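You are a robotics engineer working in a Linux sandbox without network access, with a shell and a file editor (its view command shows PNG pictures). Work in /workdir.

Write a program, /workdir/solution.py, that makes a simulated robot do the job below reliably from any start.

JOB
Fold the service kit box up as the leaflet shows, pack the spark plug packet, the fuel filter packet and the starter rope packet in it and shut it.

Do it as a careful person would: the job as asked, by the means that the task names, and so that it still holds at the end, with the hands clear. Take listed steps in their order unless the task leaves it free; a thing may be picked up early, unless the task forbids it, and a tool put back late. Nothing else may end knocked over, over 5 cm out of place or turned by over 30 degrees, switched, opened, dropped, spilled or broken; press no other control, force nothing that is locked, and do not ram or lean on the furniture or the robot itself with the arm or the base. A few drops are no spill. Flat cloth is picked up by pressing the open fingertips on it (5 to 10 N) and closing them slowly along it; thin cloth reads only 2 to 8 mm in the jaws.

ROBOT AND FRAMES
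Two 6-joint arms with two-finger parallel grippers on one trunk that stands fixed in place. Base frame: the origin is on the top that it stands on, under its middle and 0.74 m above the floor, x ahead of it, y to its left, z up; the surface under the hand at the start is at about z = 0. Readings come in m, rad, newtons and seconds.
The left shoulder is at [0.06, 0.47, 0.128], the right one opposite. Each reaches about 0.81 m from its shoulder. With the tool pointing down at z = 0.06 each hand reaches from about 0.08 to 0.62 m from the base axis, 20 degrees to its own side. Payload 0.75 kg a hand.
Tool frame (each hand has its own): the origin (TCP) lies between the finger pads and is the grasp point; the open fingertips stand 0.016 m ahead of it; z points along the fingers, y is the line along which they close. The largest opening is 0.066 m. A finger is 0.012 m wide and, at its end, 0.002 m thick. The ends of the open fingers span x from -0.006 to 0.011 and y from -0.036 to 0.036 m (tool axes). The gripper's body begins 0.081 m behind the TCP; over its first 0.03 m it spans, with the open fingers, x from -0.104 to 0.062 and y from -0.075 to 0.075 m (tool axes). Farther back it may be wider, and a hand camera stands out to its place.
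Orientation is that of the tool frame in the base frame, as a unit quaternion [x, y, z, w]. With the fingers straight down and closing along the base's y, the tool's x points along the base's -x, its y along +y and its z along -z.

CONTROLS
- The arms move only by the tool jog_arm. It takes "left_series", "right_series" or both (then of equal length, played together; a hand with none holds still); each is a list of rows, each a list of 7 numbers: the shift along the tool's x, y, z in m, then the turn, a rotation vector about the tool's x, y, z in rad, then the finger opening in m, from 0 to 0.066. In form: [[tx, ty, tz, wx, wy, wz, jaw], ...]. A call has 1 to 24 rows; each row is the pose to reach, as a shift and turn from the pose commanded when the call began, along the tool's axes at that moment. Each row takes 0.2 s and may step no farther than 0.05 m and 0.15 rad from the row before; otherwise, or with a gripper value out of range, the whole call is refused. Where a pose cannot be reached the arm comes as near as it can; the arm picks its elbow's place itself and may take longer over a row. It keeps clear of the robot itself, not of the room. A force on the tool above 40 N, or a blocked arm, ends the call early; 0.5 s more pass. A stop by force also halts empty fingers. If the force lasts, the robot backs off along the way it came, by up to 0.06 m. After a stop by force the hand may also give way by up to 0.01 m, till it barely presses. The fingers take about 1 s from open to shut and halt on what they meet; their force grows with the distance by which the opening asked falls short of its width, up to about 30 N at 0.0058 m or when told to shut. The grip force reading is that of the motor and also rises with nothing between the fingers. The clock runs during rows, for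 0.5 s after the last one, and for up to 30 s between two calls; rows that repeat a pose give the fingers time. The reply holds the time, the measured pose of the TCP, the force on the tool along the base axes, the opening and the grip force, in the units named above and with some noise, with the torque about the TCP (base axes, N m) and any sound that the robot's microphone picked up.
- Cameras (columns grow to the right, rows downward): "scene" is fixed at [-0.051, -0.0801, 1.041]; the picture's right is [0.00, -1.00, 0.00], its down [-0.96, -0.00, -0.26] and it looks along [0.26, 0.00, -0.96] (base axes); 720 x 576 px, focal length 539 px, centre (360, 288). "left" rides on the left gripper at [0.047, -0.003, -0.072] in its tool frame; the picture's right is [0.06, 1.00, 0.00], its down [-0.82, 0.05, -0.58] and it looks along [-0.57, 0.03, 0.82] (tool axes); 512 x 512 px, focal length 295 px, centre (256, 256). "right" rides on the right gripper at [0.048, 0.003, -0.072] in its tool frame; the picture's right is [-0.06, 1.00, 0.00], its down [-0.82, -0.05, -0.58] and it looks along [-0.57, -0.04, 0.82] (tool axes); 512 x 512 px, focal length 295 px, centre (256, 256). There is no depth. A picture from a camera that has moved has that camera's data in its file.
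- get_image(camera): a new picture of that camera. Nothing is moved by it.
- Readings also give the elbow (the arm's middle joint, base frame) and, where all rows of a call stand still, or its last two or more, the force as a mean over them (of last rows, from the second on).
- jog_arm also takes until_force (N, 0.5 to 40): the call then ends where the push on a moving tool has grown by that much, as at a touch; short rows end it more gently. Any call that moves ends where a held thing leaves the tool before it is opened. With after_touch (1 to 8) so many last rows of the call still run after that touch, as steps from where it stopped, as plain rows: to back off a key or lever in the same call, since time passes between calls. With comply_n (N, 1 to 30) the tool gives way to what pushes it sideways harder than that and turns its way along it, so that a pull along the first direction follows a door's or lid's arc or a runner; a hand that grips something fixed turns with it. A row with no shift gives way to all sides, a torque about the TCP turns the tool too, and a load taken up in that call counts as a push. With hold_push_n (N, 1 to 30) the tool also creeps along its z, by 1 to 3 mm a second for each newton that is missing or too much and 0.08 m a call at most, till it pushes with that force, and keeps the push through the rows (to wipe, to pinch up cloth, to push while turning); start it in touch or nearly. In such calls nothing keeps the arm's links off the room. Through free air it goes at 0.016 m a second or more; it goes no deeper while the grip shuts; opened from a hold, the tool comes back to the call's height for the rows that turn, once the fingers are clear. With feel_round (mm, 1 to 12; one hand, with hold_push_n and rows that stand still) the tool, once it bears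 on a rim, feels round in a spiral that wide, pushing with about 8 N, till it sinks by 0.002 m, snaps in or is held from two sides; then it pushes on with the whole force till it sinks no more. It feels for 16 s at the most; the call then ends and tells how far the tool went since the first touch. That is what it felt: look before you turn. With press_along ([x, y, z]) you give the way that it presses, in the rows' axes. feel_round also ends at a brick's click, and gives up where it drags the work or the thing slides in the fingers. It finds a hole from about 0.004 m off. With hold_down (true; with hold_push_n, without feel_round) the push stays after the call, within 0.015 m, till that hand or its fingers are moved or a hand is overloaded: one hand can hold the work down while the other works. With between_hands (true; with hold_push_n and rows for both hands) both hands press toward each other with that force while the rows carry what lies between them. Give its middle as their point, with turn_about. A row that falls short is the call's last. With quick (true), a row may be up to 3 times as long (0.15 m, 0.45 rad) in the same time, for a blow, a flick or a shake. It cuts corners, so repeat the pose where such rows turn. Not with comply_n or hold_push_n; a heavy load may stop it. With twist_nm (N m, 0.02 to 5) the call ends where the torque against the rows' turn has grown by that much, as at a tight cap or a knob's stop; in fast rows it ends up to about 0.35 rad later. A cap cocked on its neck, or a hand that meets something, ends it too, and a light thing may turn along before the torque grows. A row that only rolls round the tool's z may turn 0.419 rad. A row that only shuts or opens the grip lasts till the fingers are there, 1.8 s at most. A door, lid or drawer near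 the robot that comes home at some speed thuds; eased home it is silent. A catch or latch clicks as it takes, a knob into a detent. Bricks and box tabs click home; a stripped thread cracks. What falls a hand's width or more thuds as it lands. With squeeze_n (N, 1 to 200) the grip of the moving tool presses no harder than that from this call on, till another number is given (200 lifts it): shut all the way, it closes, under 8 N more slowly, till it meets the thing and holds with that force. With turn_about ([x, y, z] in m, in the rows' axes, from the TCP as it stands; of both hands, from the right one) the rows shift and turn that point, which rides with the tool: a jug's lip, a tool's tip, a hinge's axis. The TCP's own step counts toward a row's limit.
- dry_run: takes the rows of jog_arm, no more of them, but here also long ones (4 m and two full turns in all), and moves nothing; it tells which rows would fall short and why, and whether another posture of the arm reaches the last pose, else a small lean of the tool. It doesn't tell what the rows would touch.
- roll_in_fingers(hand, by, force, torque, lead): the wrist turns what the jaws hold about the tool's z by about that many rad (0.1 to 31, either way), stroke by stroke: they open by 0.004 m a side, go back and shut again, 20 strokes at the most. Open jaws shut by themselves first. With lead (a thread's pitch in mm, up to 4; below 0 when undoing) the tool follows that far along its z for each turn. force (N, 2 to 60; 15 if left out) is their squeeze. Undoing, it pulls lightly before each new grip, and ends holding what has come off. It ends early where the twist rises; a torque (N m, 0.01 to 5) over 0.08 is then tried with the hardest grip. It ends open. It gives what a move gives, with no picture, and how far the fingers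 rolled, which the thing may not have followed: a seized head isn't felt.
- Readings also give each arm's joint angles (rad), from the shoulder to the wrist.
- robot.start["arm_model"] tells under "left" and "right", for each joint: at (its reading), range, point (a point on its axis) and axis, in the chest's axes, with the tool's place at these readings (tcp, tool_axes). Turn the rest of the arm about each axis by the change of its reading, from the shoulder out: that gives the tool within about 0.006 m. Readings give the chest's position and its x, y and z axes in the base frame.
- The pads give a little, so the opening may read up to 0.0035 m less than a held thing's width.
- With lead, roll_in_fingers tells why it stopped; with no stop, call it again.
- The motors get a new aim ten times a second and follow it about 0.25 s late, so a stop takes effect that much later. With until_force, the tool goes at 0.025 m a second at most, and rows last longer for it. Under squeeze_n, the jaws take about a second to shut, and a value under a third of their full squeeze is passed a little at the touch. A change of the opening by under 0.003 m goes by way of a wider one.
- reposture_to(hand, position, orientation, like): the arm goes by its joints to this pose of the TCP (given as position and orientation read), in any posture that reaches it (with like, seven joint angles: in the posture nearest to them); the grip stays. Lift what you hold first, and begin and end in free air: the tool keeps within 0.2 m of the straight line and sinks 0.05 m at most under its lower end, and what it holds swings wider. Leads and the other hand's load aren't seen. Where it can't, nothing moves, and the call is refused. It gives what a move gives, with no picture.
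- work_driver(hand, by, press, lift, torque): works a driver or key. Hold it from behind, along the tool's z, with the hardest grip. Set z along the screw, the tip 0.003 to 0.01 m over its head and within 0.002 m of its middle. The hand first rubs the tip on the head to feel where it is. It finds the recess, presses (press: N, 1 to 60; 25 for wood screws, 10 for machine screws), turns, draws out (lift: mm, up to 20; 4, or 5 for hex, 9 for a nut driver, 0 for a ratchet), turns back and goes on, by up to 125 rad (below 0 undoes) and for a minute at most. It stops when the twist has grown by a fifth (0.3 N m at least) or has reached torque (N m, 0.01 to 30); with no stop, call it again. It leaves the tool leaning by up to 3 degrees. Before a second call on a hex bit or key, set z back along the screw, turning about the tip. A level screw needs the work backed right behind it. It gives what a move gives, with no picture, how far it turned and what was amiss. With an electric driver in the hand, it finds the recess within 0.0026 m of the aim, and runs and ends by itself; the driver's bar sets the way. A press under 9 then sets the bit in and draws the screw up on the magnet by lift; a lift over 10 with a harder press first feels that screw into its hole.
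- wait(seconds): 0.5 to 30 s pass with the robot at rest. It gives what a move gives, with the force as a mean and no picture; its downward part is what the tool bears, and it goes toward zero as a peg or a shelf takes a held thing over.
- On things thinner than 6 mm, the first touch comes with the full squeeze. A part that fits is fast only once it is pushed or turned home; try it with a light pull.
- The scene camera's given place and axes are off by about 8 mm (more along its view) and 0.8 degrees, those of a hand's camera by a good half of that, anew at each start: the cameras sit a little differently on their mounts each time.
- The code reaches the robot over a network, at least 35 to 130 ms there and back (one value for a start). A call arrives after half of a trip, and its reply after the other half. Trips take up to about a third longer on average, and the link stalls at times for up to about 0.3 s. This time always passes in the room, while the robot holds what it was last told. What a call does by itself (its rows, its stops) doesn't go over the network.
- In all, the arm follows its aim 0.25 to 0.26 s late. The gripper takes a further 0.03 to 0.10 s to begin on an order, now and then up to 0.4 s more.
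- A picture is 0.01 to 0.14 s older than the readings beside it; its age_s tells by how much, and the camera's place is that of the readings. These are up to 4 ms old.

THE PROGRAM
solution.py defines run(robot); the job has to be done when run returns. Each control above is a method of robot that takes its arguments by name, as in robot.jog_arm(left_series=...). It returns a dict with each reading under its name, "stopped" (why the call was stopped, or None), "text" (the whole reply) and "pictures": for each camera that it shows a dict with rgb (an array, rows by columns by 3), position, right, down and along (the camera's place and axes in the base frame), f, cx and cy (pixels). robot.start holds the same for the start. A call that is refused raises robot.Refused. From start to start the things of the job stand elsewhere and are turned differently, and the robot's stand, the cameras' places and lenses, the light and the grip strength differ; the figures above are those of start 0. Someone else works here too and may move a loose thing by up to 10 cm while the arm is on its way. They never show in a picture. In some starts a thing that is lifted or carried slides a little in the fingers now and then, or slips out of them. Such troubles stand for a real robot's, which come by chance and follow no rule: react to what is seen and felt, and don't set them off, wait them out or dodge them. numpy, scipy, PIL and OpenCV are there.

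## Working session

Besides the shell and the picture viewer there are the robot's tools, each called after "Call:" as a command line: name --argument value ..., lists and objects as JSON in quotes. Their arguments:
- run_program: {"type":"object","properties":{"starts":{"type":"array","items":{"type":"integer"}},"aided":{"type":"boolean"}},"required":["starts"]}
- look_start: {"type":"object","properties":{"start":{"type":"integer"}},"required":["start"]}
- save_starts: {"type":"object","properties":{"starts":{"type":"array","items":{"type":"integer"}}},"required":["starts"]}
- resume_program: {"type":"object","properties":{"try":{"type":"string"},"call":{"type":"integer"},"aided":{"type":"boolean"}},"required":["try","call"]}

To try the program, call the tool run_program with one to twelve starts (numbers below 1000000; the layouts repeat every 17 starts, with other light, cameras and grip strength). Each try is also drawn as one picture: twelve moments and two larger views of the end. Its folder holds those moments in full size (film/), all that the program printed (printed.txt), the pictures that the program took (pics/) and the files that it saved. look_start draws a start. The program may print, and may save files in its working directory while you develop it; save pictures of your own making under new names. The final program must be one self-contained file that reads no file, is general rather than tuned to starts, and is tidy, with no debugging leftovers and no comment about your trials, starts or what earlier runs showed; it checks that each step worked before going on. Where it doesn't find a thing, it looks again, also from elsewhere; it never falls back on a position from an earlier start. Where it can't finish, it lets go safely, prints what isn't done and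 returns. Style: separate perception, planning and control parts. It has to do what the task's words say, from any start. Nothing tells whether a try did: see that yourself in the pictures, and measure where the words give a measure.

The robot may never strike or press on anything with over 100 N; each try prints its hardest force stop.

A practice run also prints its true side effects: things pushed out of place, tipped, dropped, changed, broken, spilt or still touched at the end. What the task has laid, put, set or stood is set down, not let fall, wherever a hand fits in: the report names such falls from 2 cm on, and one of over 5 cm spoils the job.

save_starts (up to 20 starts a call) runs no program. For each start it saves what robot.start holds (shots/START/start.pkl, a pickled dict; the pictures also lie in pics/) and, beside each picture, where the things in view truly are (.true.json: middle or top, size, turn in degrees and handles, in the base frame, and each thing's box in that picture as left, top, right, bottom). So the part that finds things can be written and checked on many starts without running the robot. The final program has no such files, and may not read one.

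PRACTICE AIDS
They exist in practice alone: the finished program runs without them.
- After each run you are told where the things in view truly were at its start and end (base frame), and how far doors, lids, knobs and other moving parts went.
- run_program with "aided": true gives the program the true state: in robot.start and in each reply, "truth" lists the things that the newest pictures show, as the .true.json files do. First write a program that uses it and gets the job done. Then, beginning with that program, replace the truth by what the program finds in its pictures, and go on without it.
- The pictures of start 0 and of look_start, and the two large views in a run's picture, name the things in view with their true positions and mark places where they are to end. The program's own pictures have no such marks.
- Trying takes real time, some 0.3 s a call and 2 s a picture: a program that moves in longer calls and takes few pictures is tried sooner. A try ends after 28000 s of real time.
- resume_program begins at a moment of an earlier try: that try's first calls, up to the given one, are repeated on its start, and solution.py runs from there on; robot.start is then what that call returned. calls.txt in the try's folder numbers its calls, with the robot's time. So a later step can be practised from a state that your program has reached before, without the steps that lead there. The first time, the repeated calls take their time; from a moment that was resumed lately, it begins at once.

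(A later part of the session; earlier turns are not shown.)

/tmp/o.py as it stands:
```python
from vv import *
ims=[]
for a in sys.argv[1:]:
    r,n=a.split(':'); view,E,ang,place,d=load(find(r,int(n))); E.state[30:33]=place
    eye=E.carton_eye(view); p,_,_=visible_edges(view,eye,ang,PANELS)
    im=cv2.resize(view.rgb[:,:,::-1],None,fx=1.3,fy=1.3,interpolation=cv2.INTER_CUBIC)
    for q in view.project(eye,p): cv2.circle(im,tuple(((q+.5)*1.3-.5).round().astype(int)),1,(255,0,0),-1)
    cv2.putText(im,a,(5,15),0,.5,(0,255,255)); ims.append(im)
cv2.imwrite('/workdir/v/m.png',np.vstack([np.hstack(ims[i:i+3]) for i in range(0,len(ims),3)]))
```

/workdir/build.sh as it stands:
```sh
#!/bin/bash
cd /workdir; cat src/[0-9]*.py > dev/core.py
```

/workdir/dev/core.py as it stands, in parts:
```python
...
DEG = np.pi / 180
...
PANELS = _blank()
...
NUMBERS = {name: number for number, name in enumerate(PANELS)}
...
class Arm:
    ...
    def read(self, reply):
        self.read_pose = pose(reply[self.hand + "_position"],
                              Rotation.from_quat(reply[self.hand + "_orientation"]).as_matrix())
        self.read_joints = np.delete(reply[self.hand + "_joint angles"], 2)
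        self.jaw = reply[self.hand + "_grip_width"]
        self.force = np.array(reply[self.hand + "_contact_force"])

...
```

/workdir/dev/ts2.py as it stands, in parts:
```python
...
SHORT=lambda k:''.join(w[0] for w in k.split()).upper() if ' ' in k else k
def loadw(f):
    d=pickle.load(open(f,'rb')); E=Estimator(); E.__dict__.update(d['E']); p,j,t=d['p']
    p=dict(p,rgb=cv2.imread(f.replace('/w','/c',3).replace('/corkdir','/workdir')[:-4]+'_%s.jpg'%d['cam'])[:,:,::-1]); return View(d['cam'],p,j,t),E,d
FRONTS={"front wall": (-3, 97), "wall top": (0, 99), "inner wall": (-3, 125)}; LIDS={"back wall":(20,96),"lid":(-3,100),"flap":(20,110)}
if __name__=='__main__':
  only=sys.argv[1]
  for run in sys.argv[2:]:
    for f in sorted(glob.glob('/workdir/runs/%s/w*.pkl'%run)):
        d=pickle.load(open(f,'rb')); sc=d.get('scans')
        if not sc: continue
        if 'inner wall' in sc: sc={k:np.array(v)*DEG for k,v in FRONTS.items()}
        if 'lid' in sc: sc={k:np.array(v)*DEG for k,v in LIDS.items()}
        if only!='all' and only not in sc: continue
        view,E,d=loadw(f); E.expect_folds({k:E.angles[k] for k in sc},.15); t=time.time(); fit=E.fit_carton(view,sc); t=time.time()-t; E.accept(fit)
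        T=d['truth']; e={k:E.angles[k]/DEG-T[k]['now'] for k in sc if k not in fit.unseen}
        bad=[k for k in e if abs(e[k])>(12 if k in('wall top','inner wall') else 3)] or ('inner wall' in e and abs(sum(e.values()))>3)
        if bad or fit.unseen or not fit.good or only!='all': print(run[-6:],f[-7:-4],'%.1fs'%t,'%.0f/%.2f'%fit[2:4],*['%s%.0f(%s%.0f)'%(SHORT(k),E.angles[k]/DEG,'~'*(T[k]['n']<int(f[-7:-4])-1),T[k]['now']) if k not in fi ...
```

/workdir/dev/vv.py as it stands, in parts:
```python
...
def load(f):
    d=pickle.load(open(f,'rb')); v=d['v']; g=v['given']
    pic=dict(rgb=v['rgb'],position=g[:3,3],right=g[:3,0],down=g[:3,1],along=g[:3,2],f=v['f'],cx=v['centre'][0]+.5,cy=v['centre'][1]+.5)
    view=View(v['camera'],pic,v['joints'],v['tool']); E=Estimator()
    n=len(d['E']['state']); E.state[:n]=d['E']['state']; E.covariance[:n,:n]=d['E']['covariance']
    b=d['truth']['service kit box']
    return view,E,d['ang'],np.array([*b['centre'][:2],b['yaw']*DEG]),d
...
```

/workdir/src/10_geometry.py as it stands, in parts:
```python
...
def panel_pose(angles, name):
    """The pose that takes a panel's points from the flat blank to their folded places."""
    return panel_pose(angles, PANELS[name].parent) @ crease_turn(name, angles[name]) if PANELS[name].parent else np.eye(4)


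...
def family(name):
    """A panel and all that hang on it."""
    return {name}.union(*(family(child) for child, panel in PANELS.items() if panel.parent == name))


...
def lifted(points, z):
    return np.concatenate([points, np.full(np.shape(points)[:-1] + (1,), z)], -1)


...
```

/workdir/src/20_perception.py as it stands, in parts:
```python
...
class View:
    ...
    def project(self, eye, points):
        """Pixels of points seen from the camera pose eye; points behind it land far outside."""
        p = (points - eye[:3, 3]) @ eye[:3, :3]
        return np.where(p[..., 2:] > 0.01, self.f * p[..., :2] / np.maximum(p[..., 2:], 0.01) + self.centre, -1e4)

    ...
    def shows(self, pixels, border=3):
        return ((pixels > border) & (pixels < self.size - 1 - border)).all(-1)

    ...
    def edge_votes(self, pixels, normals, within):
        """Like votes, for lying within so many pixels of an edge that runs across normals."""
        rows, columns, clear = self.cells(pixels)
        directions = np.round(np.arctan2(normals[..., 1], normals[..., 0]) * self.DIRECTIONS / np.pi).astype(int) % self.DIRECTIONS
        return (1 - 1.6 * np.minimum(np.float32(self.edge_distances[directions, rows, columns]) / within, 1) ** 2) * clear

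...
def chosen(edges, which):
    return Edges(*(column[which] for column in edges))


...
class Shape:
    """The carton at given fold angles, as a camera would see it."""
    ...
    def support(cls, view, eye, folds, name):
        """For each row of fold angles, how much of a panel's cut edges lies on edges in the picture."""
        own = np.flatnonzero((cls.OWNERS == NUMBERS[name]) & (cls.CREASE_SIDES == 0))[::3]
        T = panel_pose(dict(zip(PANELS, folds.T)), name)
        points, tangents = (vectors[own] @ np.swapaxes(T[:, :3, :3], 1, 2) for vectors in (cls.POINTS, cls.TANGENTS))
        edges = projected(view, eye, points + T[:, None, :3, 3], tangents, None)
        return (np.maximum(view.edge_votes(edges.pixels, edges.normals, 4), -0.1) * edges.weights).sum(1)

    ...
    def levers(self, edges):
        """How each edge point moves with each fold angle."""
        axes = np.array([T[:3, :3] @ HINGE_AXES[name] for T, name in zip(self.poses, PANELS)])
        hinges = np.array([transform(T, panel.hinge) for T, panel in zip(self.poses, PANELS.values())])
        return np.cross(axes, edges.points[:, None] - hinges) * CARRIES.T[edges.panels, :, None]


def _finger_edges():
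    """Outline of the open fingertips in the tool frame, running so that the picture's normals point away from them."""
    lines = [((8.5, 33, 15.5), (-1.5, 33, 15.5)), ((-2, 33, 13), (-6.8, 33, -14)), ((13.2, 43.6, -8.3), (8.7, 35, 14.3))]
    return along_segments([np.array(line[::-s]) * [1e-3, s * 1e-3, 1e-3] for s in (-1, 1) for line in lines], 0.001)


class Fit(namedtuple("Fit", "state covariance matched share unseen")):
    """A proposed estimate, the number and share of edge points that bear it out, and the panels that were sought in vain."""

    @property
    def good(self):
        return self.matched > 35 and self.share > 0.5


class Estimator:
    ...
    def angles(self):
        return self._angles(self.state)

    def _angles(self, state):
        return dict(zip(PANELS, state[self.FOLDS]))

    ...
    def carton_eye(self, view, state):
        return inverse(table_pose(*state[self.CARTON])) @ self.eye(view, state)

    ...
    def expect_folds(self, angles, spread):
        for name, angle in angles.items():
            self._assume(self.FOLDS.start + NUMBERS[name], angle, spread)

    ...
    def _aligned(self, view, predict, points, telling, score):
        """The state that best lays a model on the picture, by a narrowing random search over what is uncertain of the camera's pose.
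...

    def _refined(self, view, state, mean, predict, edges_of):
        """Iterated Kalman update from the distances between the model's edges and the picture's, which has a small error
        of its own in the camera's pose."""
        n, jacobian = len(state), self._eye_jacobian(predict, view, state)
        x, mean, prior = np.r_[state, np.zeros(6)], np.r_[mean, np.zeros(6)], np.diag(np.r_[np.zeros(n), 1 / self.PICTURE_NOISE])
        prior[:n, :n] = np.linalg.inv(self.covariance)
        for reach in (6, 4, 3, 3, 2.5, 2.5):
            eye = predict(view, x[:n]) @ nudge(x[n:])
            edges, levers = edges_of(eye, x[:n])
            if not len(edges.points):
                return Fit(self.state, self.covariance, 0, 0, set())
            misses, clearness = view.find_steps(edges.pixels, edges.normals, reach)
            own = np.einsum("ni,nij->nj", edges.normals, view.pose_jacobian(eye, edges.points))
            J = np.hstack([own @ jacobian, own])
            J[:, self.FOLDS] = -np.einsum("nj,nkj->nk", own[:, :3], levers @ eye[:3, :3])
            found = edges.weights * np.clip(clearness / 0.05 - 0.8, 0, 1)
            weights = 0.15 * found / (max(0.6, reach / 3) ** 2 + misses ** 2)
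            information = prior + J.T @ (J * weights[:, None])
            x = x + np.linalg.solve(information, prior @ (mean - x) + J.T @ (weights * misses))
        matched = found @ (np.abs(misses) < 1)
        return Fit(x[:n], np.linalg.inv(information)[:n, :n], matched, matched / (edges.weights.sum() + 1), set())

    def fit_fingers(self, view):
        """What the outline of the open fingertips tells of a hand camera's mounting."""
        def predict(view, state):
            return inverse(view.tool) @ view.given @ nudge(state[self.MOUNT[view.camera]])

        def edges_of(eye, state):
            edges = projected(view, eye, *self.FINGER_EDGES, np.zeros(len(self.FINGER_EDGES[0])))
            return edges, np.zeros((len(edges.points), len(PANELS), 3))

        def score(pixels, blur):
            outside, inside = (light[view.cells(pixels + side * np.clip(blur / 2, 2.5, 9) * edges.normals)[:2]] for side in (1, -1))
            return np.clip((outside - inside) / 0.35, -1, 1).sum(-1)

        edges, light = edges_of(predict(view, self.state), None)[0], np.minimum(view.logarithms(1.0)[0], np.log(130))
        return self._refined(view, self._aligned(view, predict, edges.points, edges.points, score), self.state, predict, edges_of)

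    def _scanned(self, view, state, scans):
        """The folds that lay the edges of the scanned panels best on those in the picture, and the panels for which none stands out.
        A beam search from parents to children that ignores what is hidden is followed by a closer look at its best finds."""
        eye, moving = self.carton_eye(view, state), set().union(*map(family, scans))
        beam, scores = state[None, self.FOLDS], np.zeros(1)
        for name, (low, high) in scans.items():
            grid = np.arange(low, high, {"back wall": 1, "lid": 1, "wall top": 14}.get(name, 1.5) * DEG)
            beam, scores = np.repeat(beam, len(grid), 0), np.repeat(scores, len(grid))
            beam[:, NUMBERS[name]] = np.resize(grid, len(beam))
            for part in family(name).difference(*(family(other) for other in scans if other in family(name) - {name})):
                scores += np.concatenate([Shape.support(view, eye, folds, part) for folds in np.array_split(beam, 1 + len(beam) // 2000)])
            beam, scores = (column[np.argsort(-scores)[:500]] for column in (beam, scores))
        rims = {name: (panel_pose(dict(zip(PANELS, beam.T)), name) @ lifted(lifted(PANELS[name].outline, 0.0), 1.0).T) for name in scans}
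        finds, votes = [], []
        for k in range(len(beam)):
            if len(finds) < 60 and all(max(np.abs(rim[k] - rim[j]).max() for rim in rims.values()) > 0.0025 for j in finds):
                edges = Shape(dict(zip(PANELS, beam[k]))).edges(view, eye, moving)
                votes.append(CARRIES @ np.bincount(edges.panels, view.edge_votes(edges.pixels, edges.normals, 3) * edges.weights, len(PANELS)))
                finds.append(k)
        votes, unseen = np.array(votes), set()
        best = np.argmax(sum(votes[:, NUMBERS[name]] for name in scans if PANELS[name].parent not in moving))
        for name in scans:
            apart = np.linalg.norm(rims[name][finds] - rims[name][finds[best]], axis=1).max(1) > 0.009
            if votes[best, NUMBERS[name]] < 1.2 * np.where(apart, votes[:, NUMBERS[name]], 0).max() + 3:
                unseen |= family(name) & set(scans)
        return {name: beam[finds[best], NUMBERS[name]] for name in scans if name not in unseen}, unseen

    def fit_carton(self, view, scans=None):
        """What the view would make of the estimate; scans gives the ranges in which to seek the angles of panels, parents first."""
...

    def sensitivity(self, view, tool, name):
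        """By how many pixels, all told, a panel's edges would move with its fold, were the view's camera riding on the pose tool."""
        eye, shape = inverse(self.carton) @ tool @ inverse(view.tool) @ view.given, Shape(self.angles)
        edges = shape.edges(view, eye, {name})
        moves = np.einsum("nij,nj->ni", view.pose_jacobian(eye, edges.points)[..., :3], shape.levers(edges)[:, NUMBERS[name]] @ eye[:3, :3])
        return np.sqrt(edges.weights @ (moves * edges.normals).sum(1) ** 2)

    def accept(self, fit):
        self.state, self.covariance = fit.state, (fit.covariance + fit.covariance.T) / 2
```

View /workdir/v/m.png

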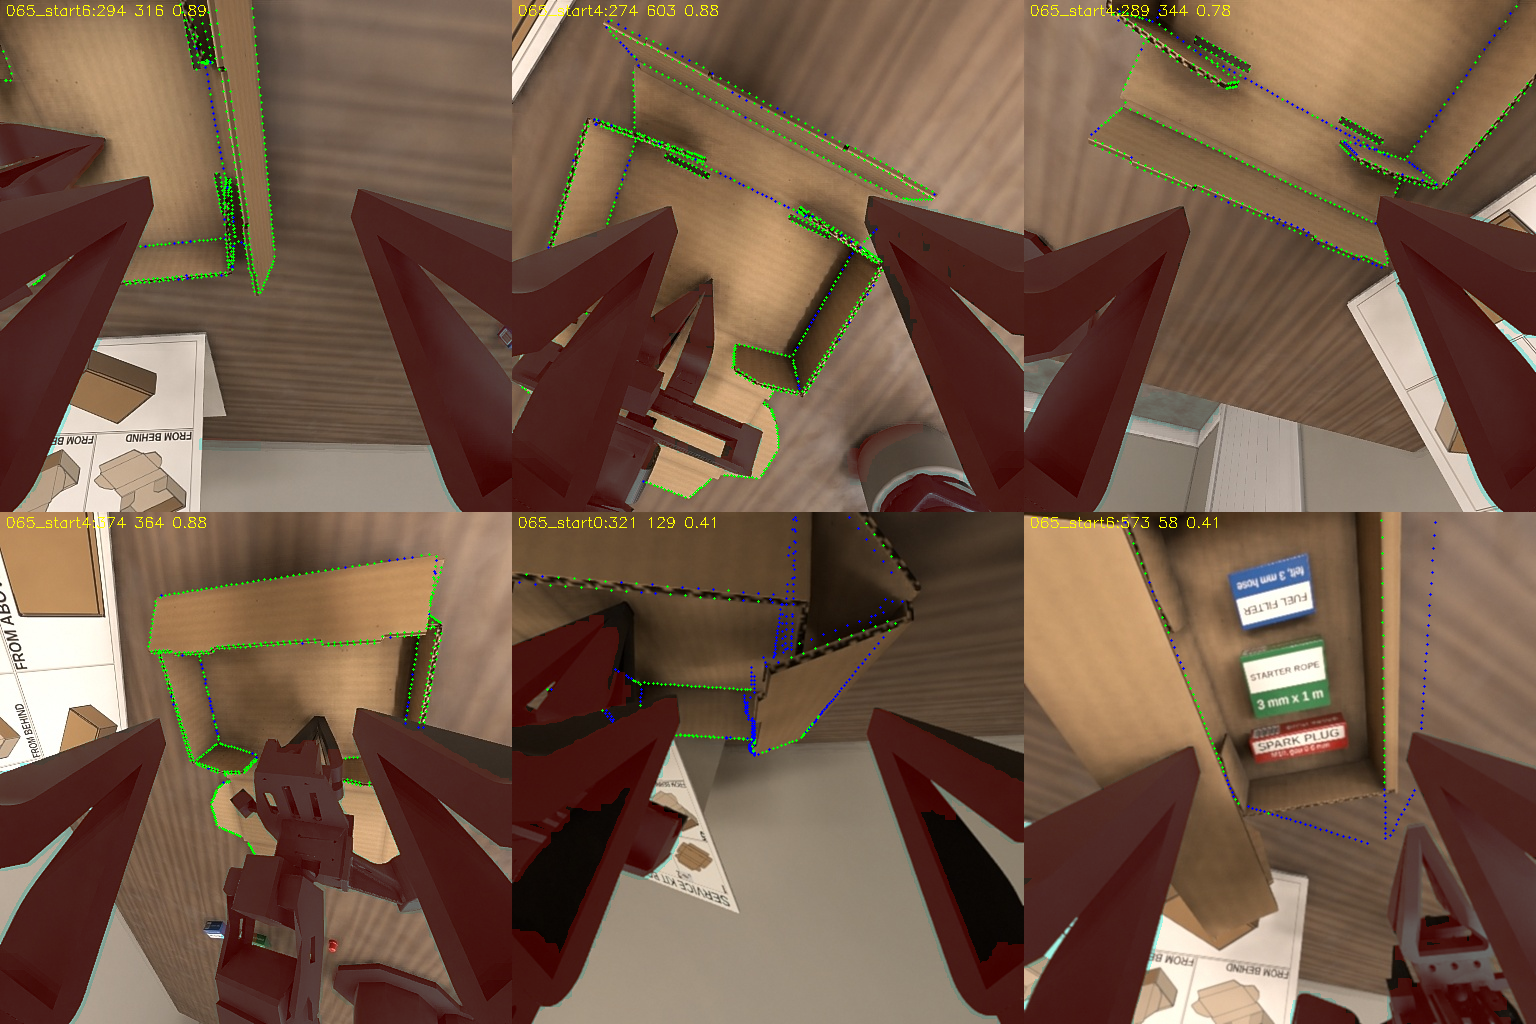

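```bash
cd /workdir; python - <<'E'
p='src/20_perception.py'; s=open(p).read()
old=s[s.index('    def _scanned(self'):s.index('    def sensitivity(')]
new='''    def fit_carton(self, view, unknown=()):
        """What the view would make of the estimate, going by all panels but the unknown ones and those that hang on them."""
        def edges_of(eye, state):
            shape = Shape(self._angles(state))
            edges = shape.edges(view, eye, set(PANELS).difference(*map(family, unknown)))
            return edges, shape.levers(edges)

        def score(pixels, blur):
            return (view.edge_votes(pixels[:, :len(steady.points)], steady.normals, max(2.0, 0.3 * blur)) @ steady.weights
                    + 0.5 * view.votes(view.card, pixels[:, len(steady.points):]) @ signs)

        eye = self.carton_eye(view, self.state)
        steady, (probes, signs) = edges_of(eye, self.state)[0], Shape(self.angles).probes(eye)
        inside = view.shows(view.project(eye, probes), -40)
        steady = chosen(steady, slice(None, None, 1 + len(steady.points) // 250))
        probes, signs = (column[inside][::1 + inside.sum() // 350] for column in (probes, signs))
        state = self.state if len(steady.points) < 12 else self._aligned(
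            view, self.carton_eye, np.vstack([steady.points, probes]), steady.points, score)
        return self._refined(view, state, self.carton_eye, edges_of)

'''
s=s.replace(old,new)
s=s.replace('def _refined(self, view, state, mean, predict, edges_of):','def _refined(self, view, state, predict, edges_of):')
s=s.replace('np.r_[state, np.zeros(6)], np.r_[mean, np.zeros(6)]','np.r_[state, np.zeros(6)], np.r_[self.state, np.zeros(6)]')
s=s.replace('score), self.state, predict, edges_of)','score), predict, edges_of)')
s=s.replace('0, 0, set())','0, 0)').replace('+ 1), set())','+ 1))')
s=s.replace('''"state covariance matched share unseen")):
    """A proposed estimate, the number and share of edge points that bear it out, and the panels that were sought in vain."""''','''"state covariance matched share")):
    """A proposed estimate, and the number and share of edge points that bear it out."""''')
s=s.replace('''def _finger_edges():''','''def scan_folds(sightings, angles, scans):
    """The folds that lay the edges of some panels best on those in the pictures, and whether they stand out from all others.
    sightings are views with the cameras' poses in the carton's frame; scans gives each panel's range, parents first.
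    A beam search that ignores what is hidden is followed by a closer look at its best finds."""
    def votes_for(folds):
        shape, votes = Shape(dict(zip(PANELS, folds))), np.zeros(len(PANELS))
        for view, eye in sightings:
            edges = shape.edges(view, eye, moving)
            votes += np.bincount(edges.panels, view.edge_votes(edges.pixels, edges.normals, 3) * edges.weights, len(PANELS))
        return votes.sum()

    beam, scores, moving = np.array([[angles[name] for name in PANELS]]), np.zeros(1), set().union(*map(family, scans))
    for name, (low, high) in scans.items():
        grid = np.arange(low, high, {"back wall": 1, "lid": 1, "wall top": 14}.get(name, 1.5) * DEG)
        beam, scores = np.repeat(beam, len(grid), 0), np.repeat(scores, len(grid))
        beam[:, NUMBERS[name]] = np.resize(grid, len(beam))
        own = family(name).difference(*(family(other) for other in scans if other in family(name) - {name}))
        for (view, eye), part in itertools.product(sightings, own):
            scores += np.concatenate([Shape.support(view, eye, folds, part) for folds in np.array_split(beam, 1 + len(beam) // 2000)])
        beam, scores = (column[np.argsort(-scores)[:500]] for column in (beam, scores))
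    corners = np.concatenate([panel_pose(dict(zip(PANELS, beam.T)), name) @ lifted(lifted(PANELS[name].outline, 0.0), 1.0).T for name in scans], -1)
    finds = [0]
    for k in range(len(beam)):
        if len(finds) < 60 and np.abs(corners[finds] - corners[k]).max((1, 2)).min() > 0.0025:
            finds.append(k)
    votes = np.array([votes_for(beam[k]) for k in finds])
    best = finds[votes.argmax()]
    rival = np.where(np.linalg.norm(corners[finds] - corners[best], axis=1).max(1) > 0.01, votes, 0).max()
    return {name: beam[best, NUMBERS[name]] for name in scans}, (votes.max(), rival)


def _finger_edges():''')
open(p,'w').write(s)
E
./build.sh; cd dev; python - <<'E'
s=open('ts2.py').read()
s=s[:s.index("if __name__")]+'''
if __name__=='__main__':
  only=sys.argv[1]
  for run in sys.argv[2:]:
    S=[]; last=-9
    for f in sorted(glob.glob('/workdir/runs/%s/w*.pkl'%run)):
        d=pickle.load(open(f,'rb')); sc=d.get('scans'); n=int(f[-7:-4])
        if not sc: continue
        if 'inner wall' in sc: sc={k:np.array(v)*DEG for k,v in FRONTS.items()}
        if 'lid' in sc: sc={k:np.array(v)*DEG for k,v in LIDS.items()}
        if only!='all' and only not in sc or only=='all' and 'inner wall' in sc: continue
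        if n>last+3: S=[]
        last=n
        view,E,d=loadw(f); t=time.time(); r=E.fit_carton(view,sc); S.append((view,E.carton_eye(view,r.state))); folds,(b,rv)=scan_folds(S,E.angles,sc)
        E.expect_folds(folds,.06); fit=E.fit_carton(view); t=time.time()-t; E.accept(fit)
        T=d['truth']; e={k:E.angles[k]/DEG-T[k]['now'] for k in sc}
        bad=[k for k in e if abs(e[k])>(30 if k in('wall top','inner wall') else 4)] or ('inner wall' in e and abs(sum(e.values()))>4)
        if bad or b-rv<10 or not fit.good or only!='all': print(run[-1],n,len(S),'%.2f'%r.share,'%.2f'%fit.share,'%.0f-%.0f'%(b,rv),*['%s%.0f(%.0f)'%(SHORT(k),E.angles[k]/DEG,T[k]['now']) for k in sc],'BAD'*bool(bad))
'''
open('ts2.py','w').write(s)
E
python ts2.py "inner wall" 065_start0 065_start4 065_start6; python ts2.py all 065_start0 065_start4 065_start6
```

```text
0 272 1 0.83 0.85 116-0 FW0(-0) WT15(5) IW-0(12) 
0 288 1 0.79 0.71 171-88 FW56(48) WT40(33) IW-0(23) BAD
0 291 2 0.74 0.66 275-145 FW52(48) WT44(33) IW2(23) BAD
0 293 3 0.87 0.83 379-203 FW52(48) WT13(33) IW38(23) 
0 295 4 0.70 0.77 516-212 FW51(48) WT14(33) IW39(23) 
0 315 1 0.58 0.62 74-55 FW34(52) WT71(33) IW63(71) BAD
0 317 2 0.44 0.31 112-104 FW4(52) WT98(33) IW5(71) BAD
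0 321 1 0.56 0.49 24-0 FW49(52) WT29(33) IW76(71) 
0 323 2 0.55 0.59 112-0 FW50(52) WT28(33) IW76(71) 
0 341 1 0.51 0.62 130-103 FW37(52) WT69(33) IW59(71) BAD
0 357 1 0.80 0.82 160-111 FW46(52) WT60(33) IW51(71) BAD
4 255 1 0.86 0.91 115-53 FW1(1) WT-1(5) IW11(6) 
4 257 2 0.94 0.94 188-50 FW2(1) WT0(5) IW9(6) 
4 274 1 0.92 0.88 141-119 FW39(37) WT1(14) IW48(36) 
4 289 1 0.78 0.78 154-148 FW38(37) WT-1(12) IW44(32) 
4 308 1 0.63 0.83 121-46 FW52(51) WT14(16) IW43(42) 
4 327 1 0.51 0.42 33-32 FW45(52) WT14(19) IW111(69) BAD
4 345 1 0.61 0.73 123-108 FW51(52) WT57(18) IW31(69) BAD
4 347 2 0.73 0.66 226-47 FW50(52) WT43(18) IW46(69) 
4 351 1 0.83 0.94 170-46 FW51(52) WT29(18) IW59(69) 
4 371 1 0.58 0.71 155-122 FW43(52) WT69(14) IW25(69) BAD
4 374 2 0.90 0.80 222-104 FW44(52) WT69(14) IW24(69) BAD
4 393 1 0.84 0.85 138-79 FW49(46) WT-0(18) IW84(69) 
4 395 2 0.79 0.85 273-117 FW45(46) WT28(18) IW60(69) 
4 415 1 0.86 0.83 137-135 FW54(52) WT15(18) IW70(69) 
4 418 2 0.76 0.92 331-26 FW50(52) WT41(18) IW49(69) 
4 435 1 0.90 0.90 131-89 FW44(41) WT-2(18) IW85(69) 
4 438 2 0.83 0.84 289-254 FW45(41) WT-0(18) IW83(69) 
4 449 1 0.85 0.90 147-98 FW36(40) WT41(18) IW50(69) BAD
4 451 2 0.83 0.88 312-255 FW43(40) WT1(18) IW83(69) 
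4 454 3 0.75 0.85 478-297 FW43(40) WT0(18) IW83(69) 
4 456 4 0.83 0.85 640-406 FW43(40) WT-1(18) IW84(69) 
4 475 1 0.53 0.86 142-58 FW52(51) WT13(19) IW73(69) 
4 478 2 0.59 0.88 239-86 FW52(51) WT15(19) IW71(69) 
4 480 3 0.53 0.89 372-231 FW54(51) WT1(19) IW83(69) 
4 483 4 0.46 0.88 499-220 FW54(51) WT0(19) IW84(69) 
4 501 1 0.87 0.77 145-141 FW51(40) WT56(15) IW-3(61) BAD
4 522 1 0.46 0.82 141-93 FW44(52) WT56(28) IW52(71) BAD
4 524 2 0.65 0.76 310-168 FW42(52) WT71(28) IW39(71) BAD
6 278 1 0.85 0.90 60-0 FW1(2) WT12(4) IW1(9) 
6 294 1 0.65 0.73 97-58 FW50(48) WT-0(47) IW57(11) BAD
6 302 1 0.77 0.71 134-127 FW37(37) WT27(41) IW25(9) 
6 304 2 0.92 0.89 262-132 FW37(37) WT42(41) IW8(9) 
6 325 1 0.57 0.57 38-34 FW57(51) WT54(55) IW117(45) BAD
6 344 1 0.78 0.94 108-62 FW90(90) WT71(77) IW108(102) 
6 351 1 0.75 0.87 103-7 FW89(89) WT98(87) IW81(92) 
0 172 1 0.98 0.83 144-137 LS82(84) LBE-31(-33) LFE-33(-33) 
6 200 1 0.86 0.75 41-11 RBE88(84) BAD
6 573 1 0.84 0.87 76-73 BW91(90) lid87(57) flap78(80) BAD
```

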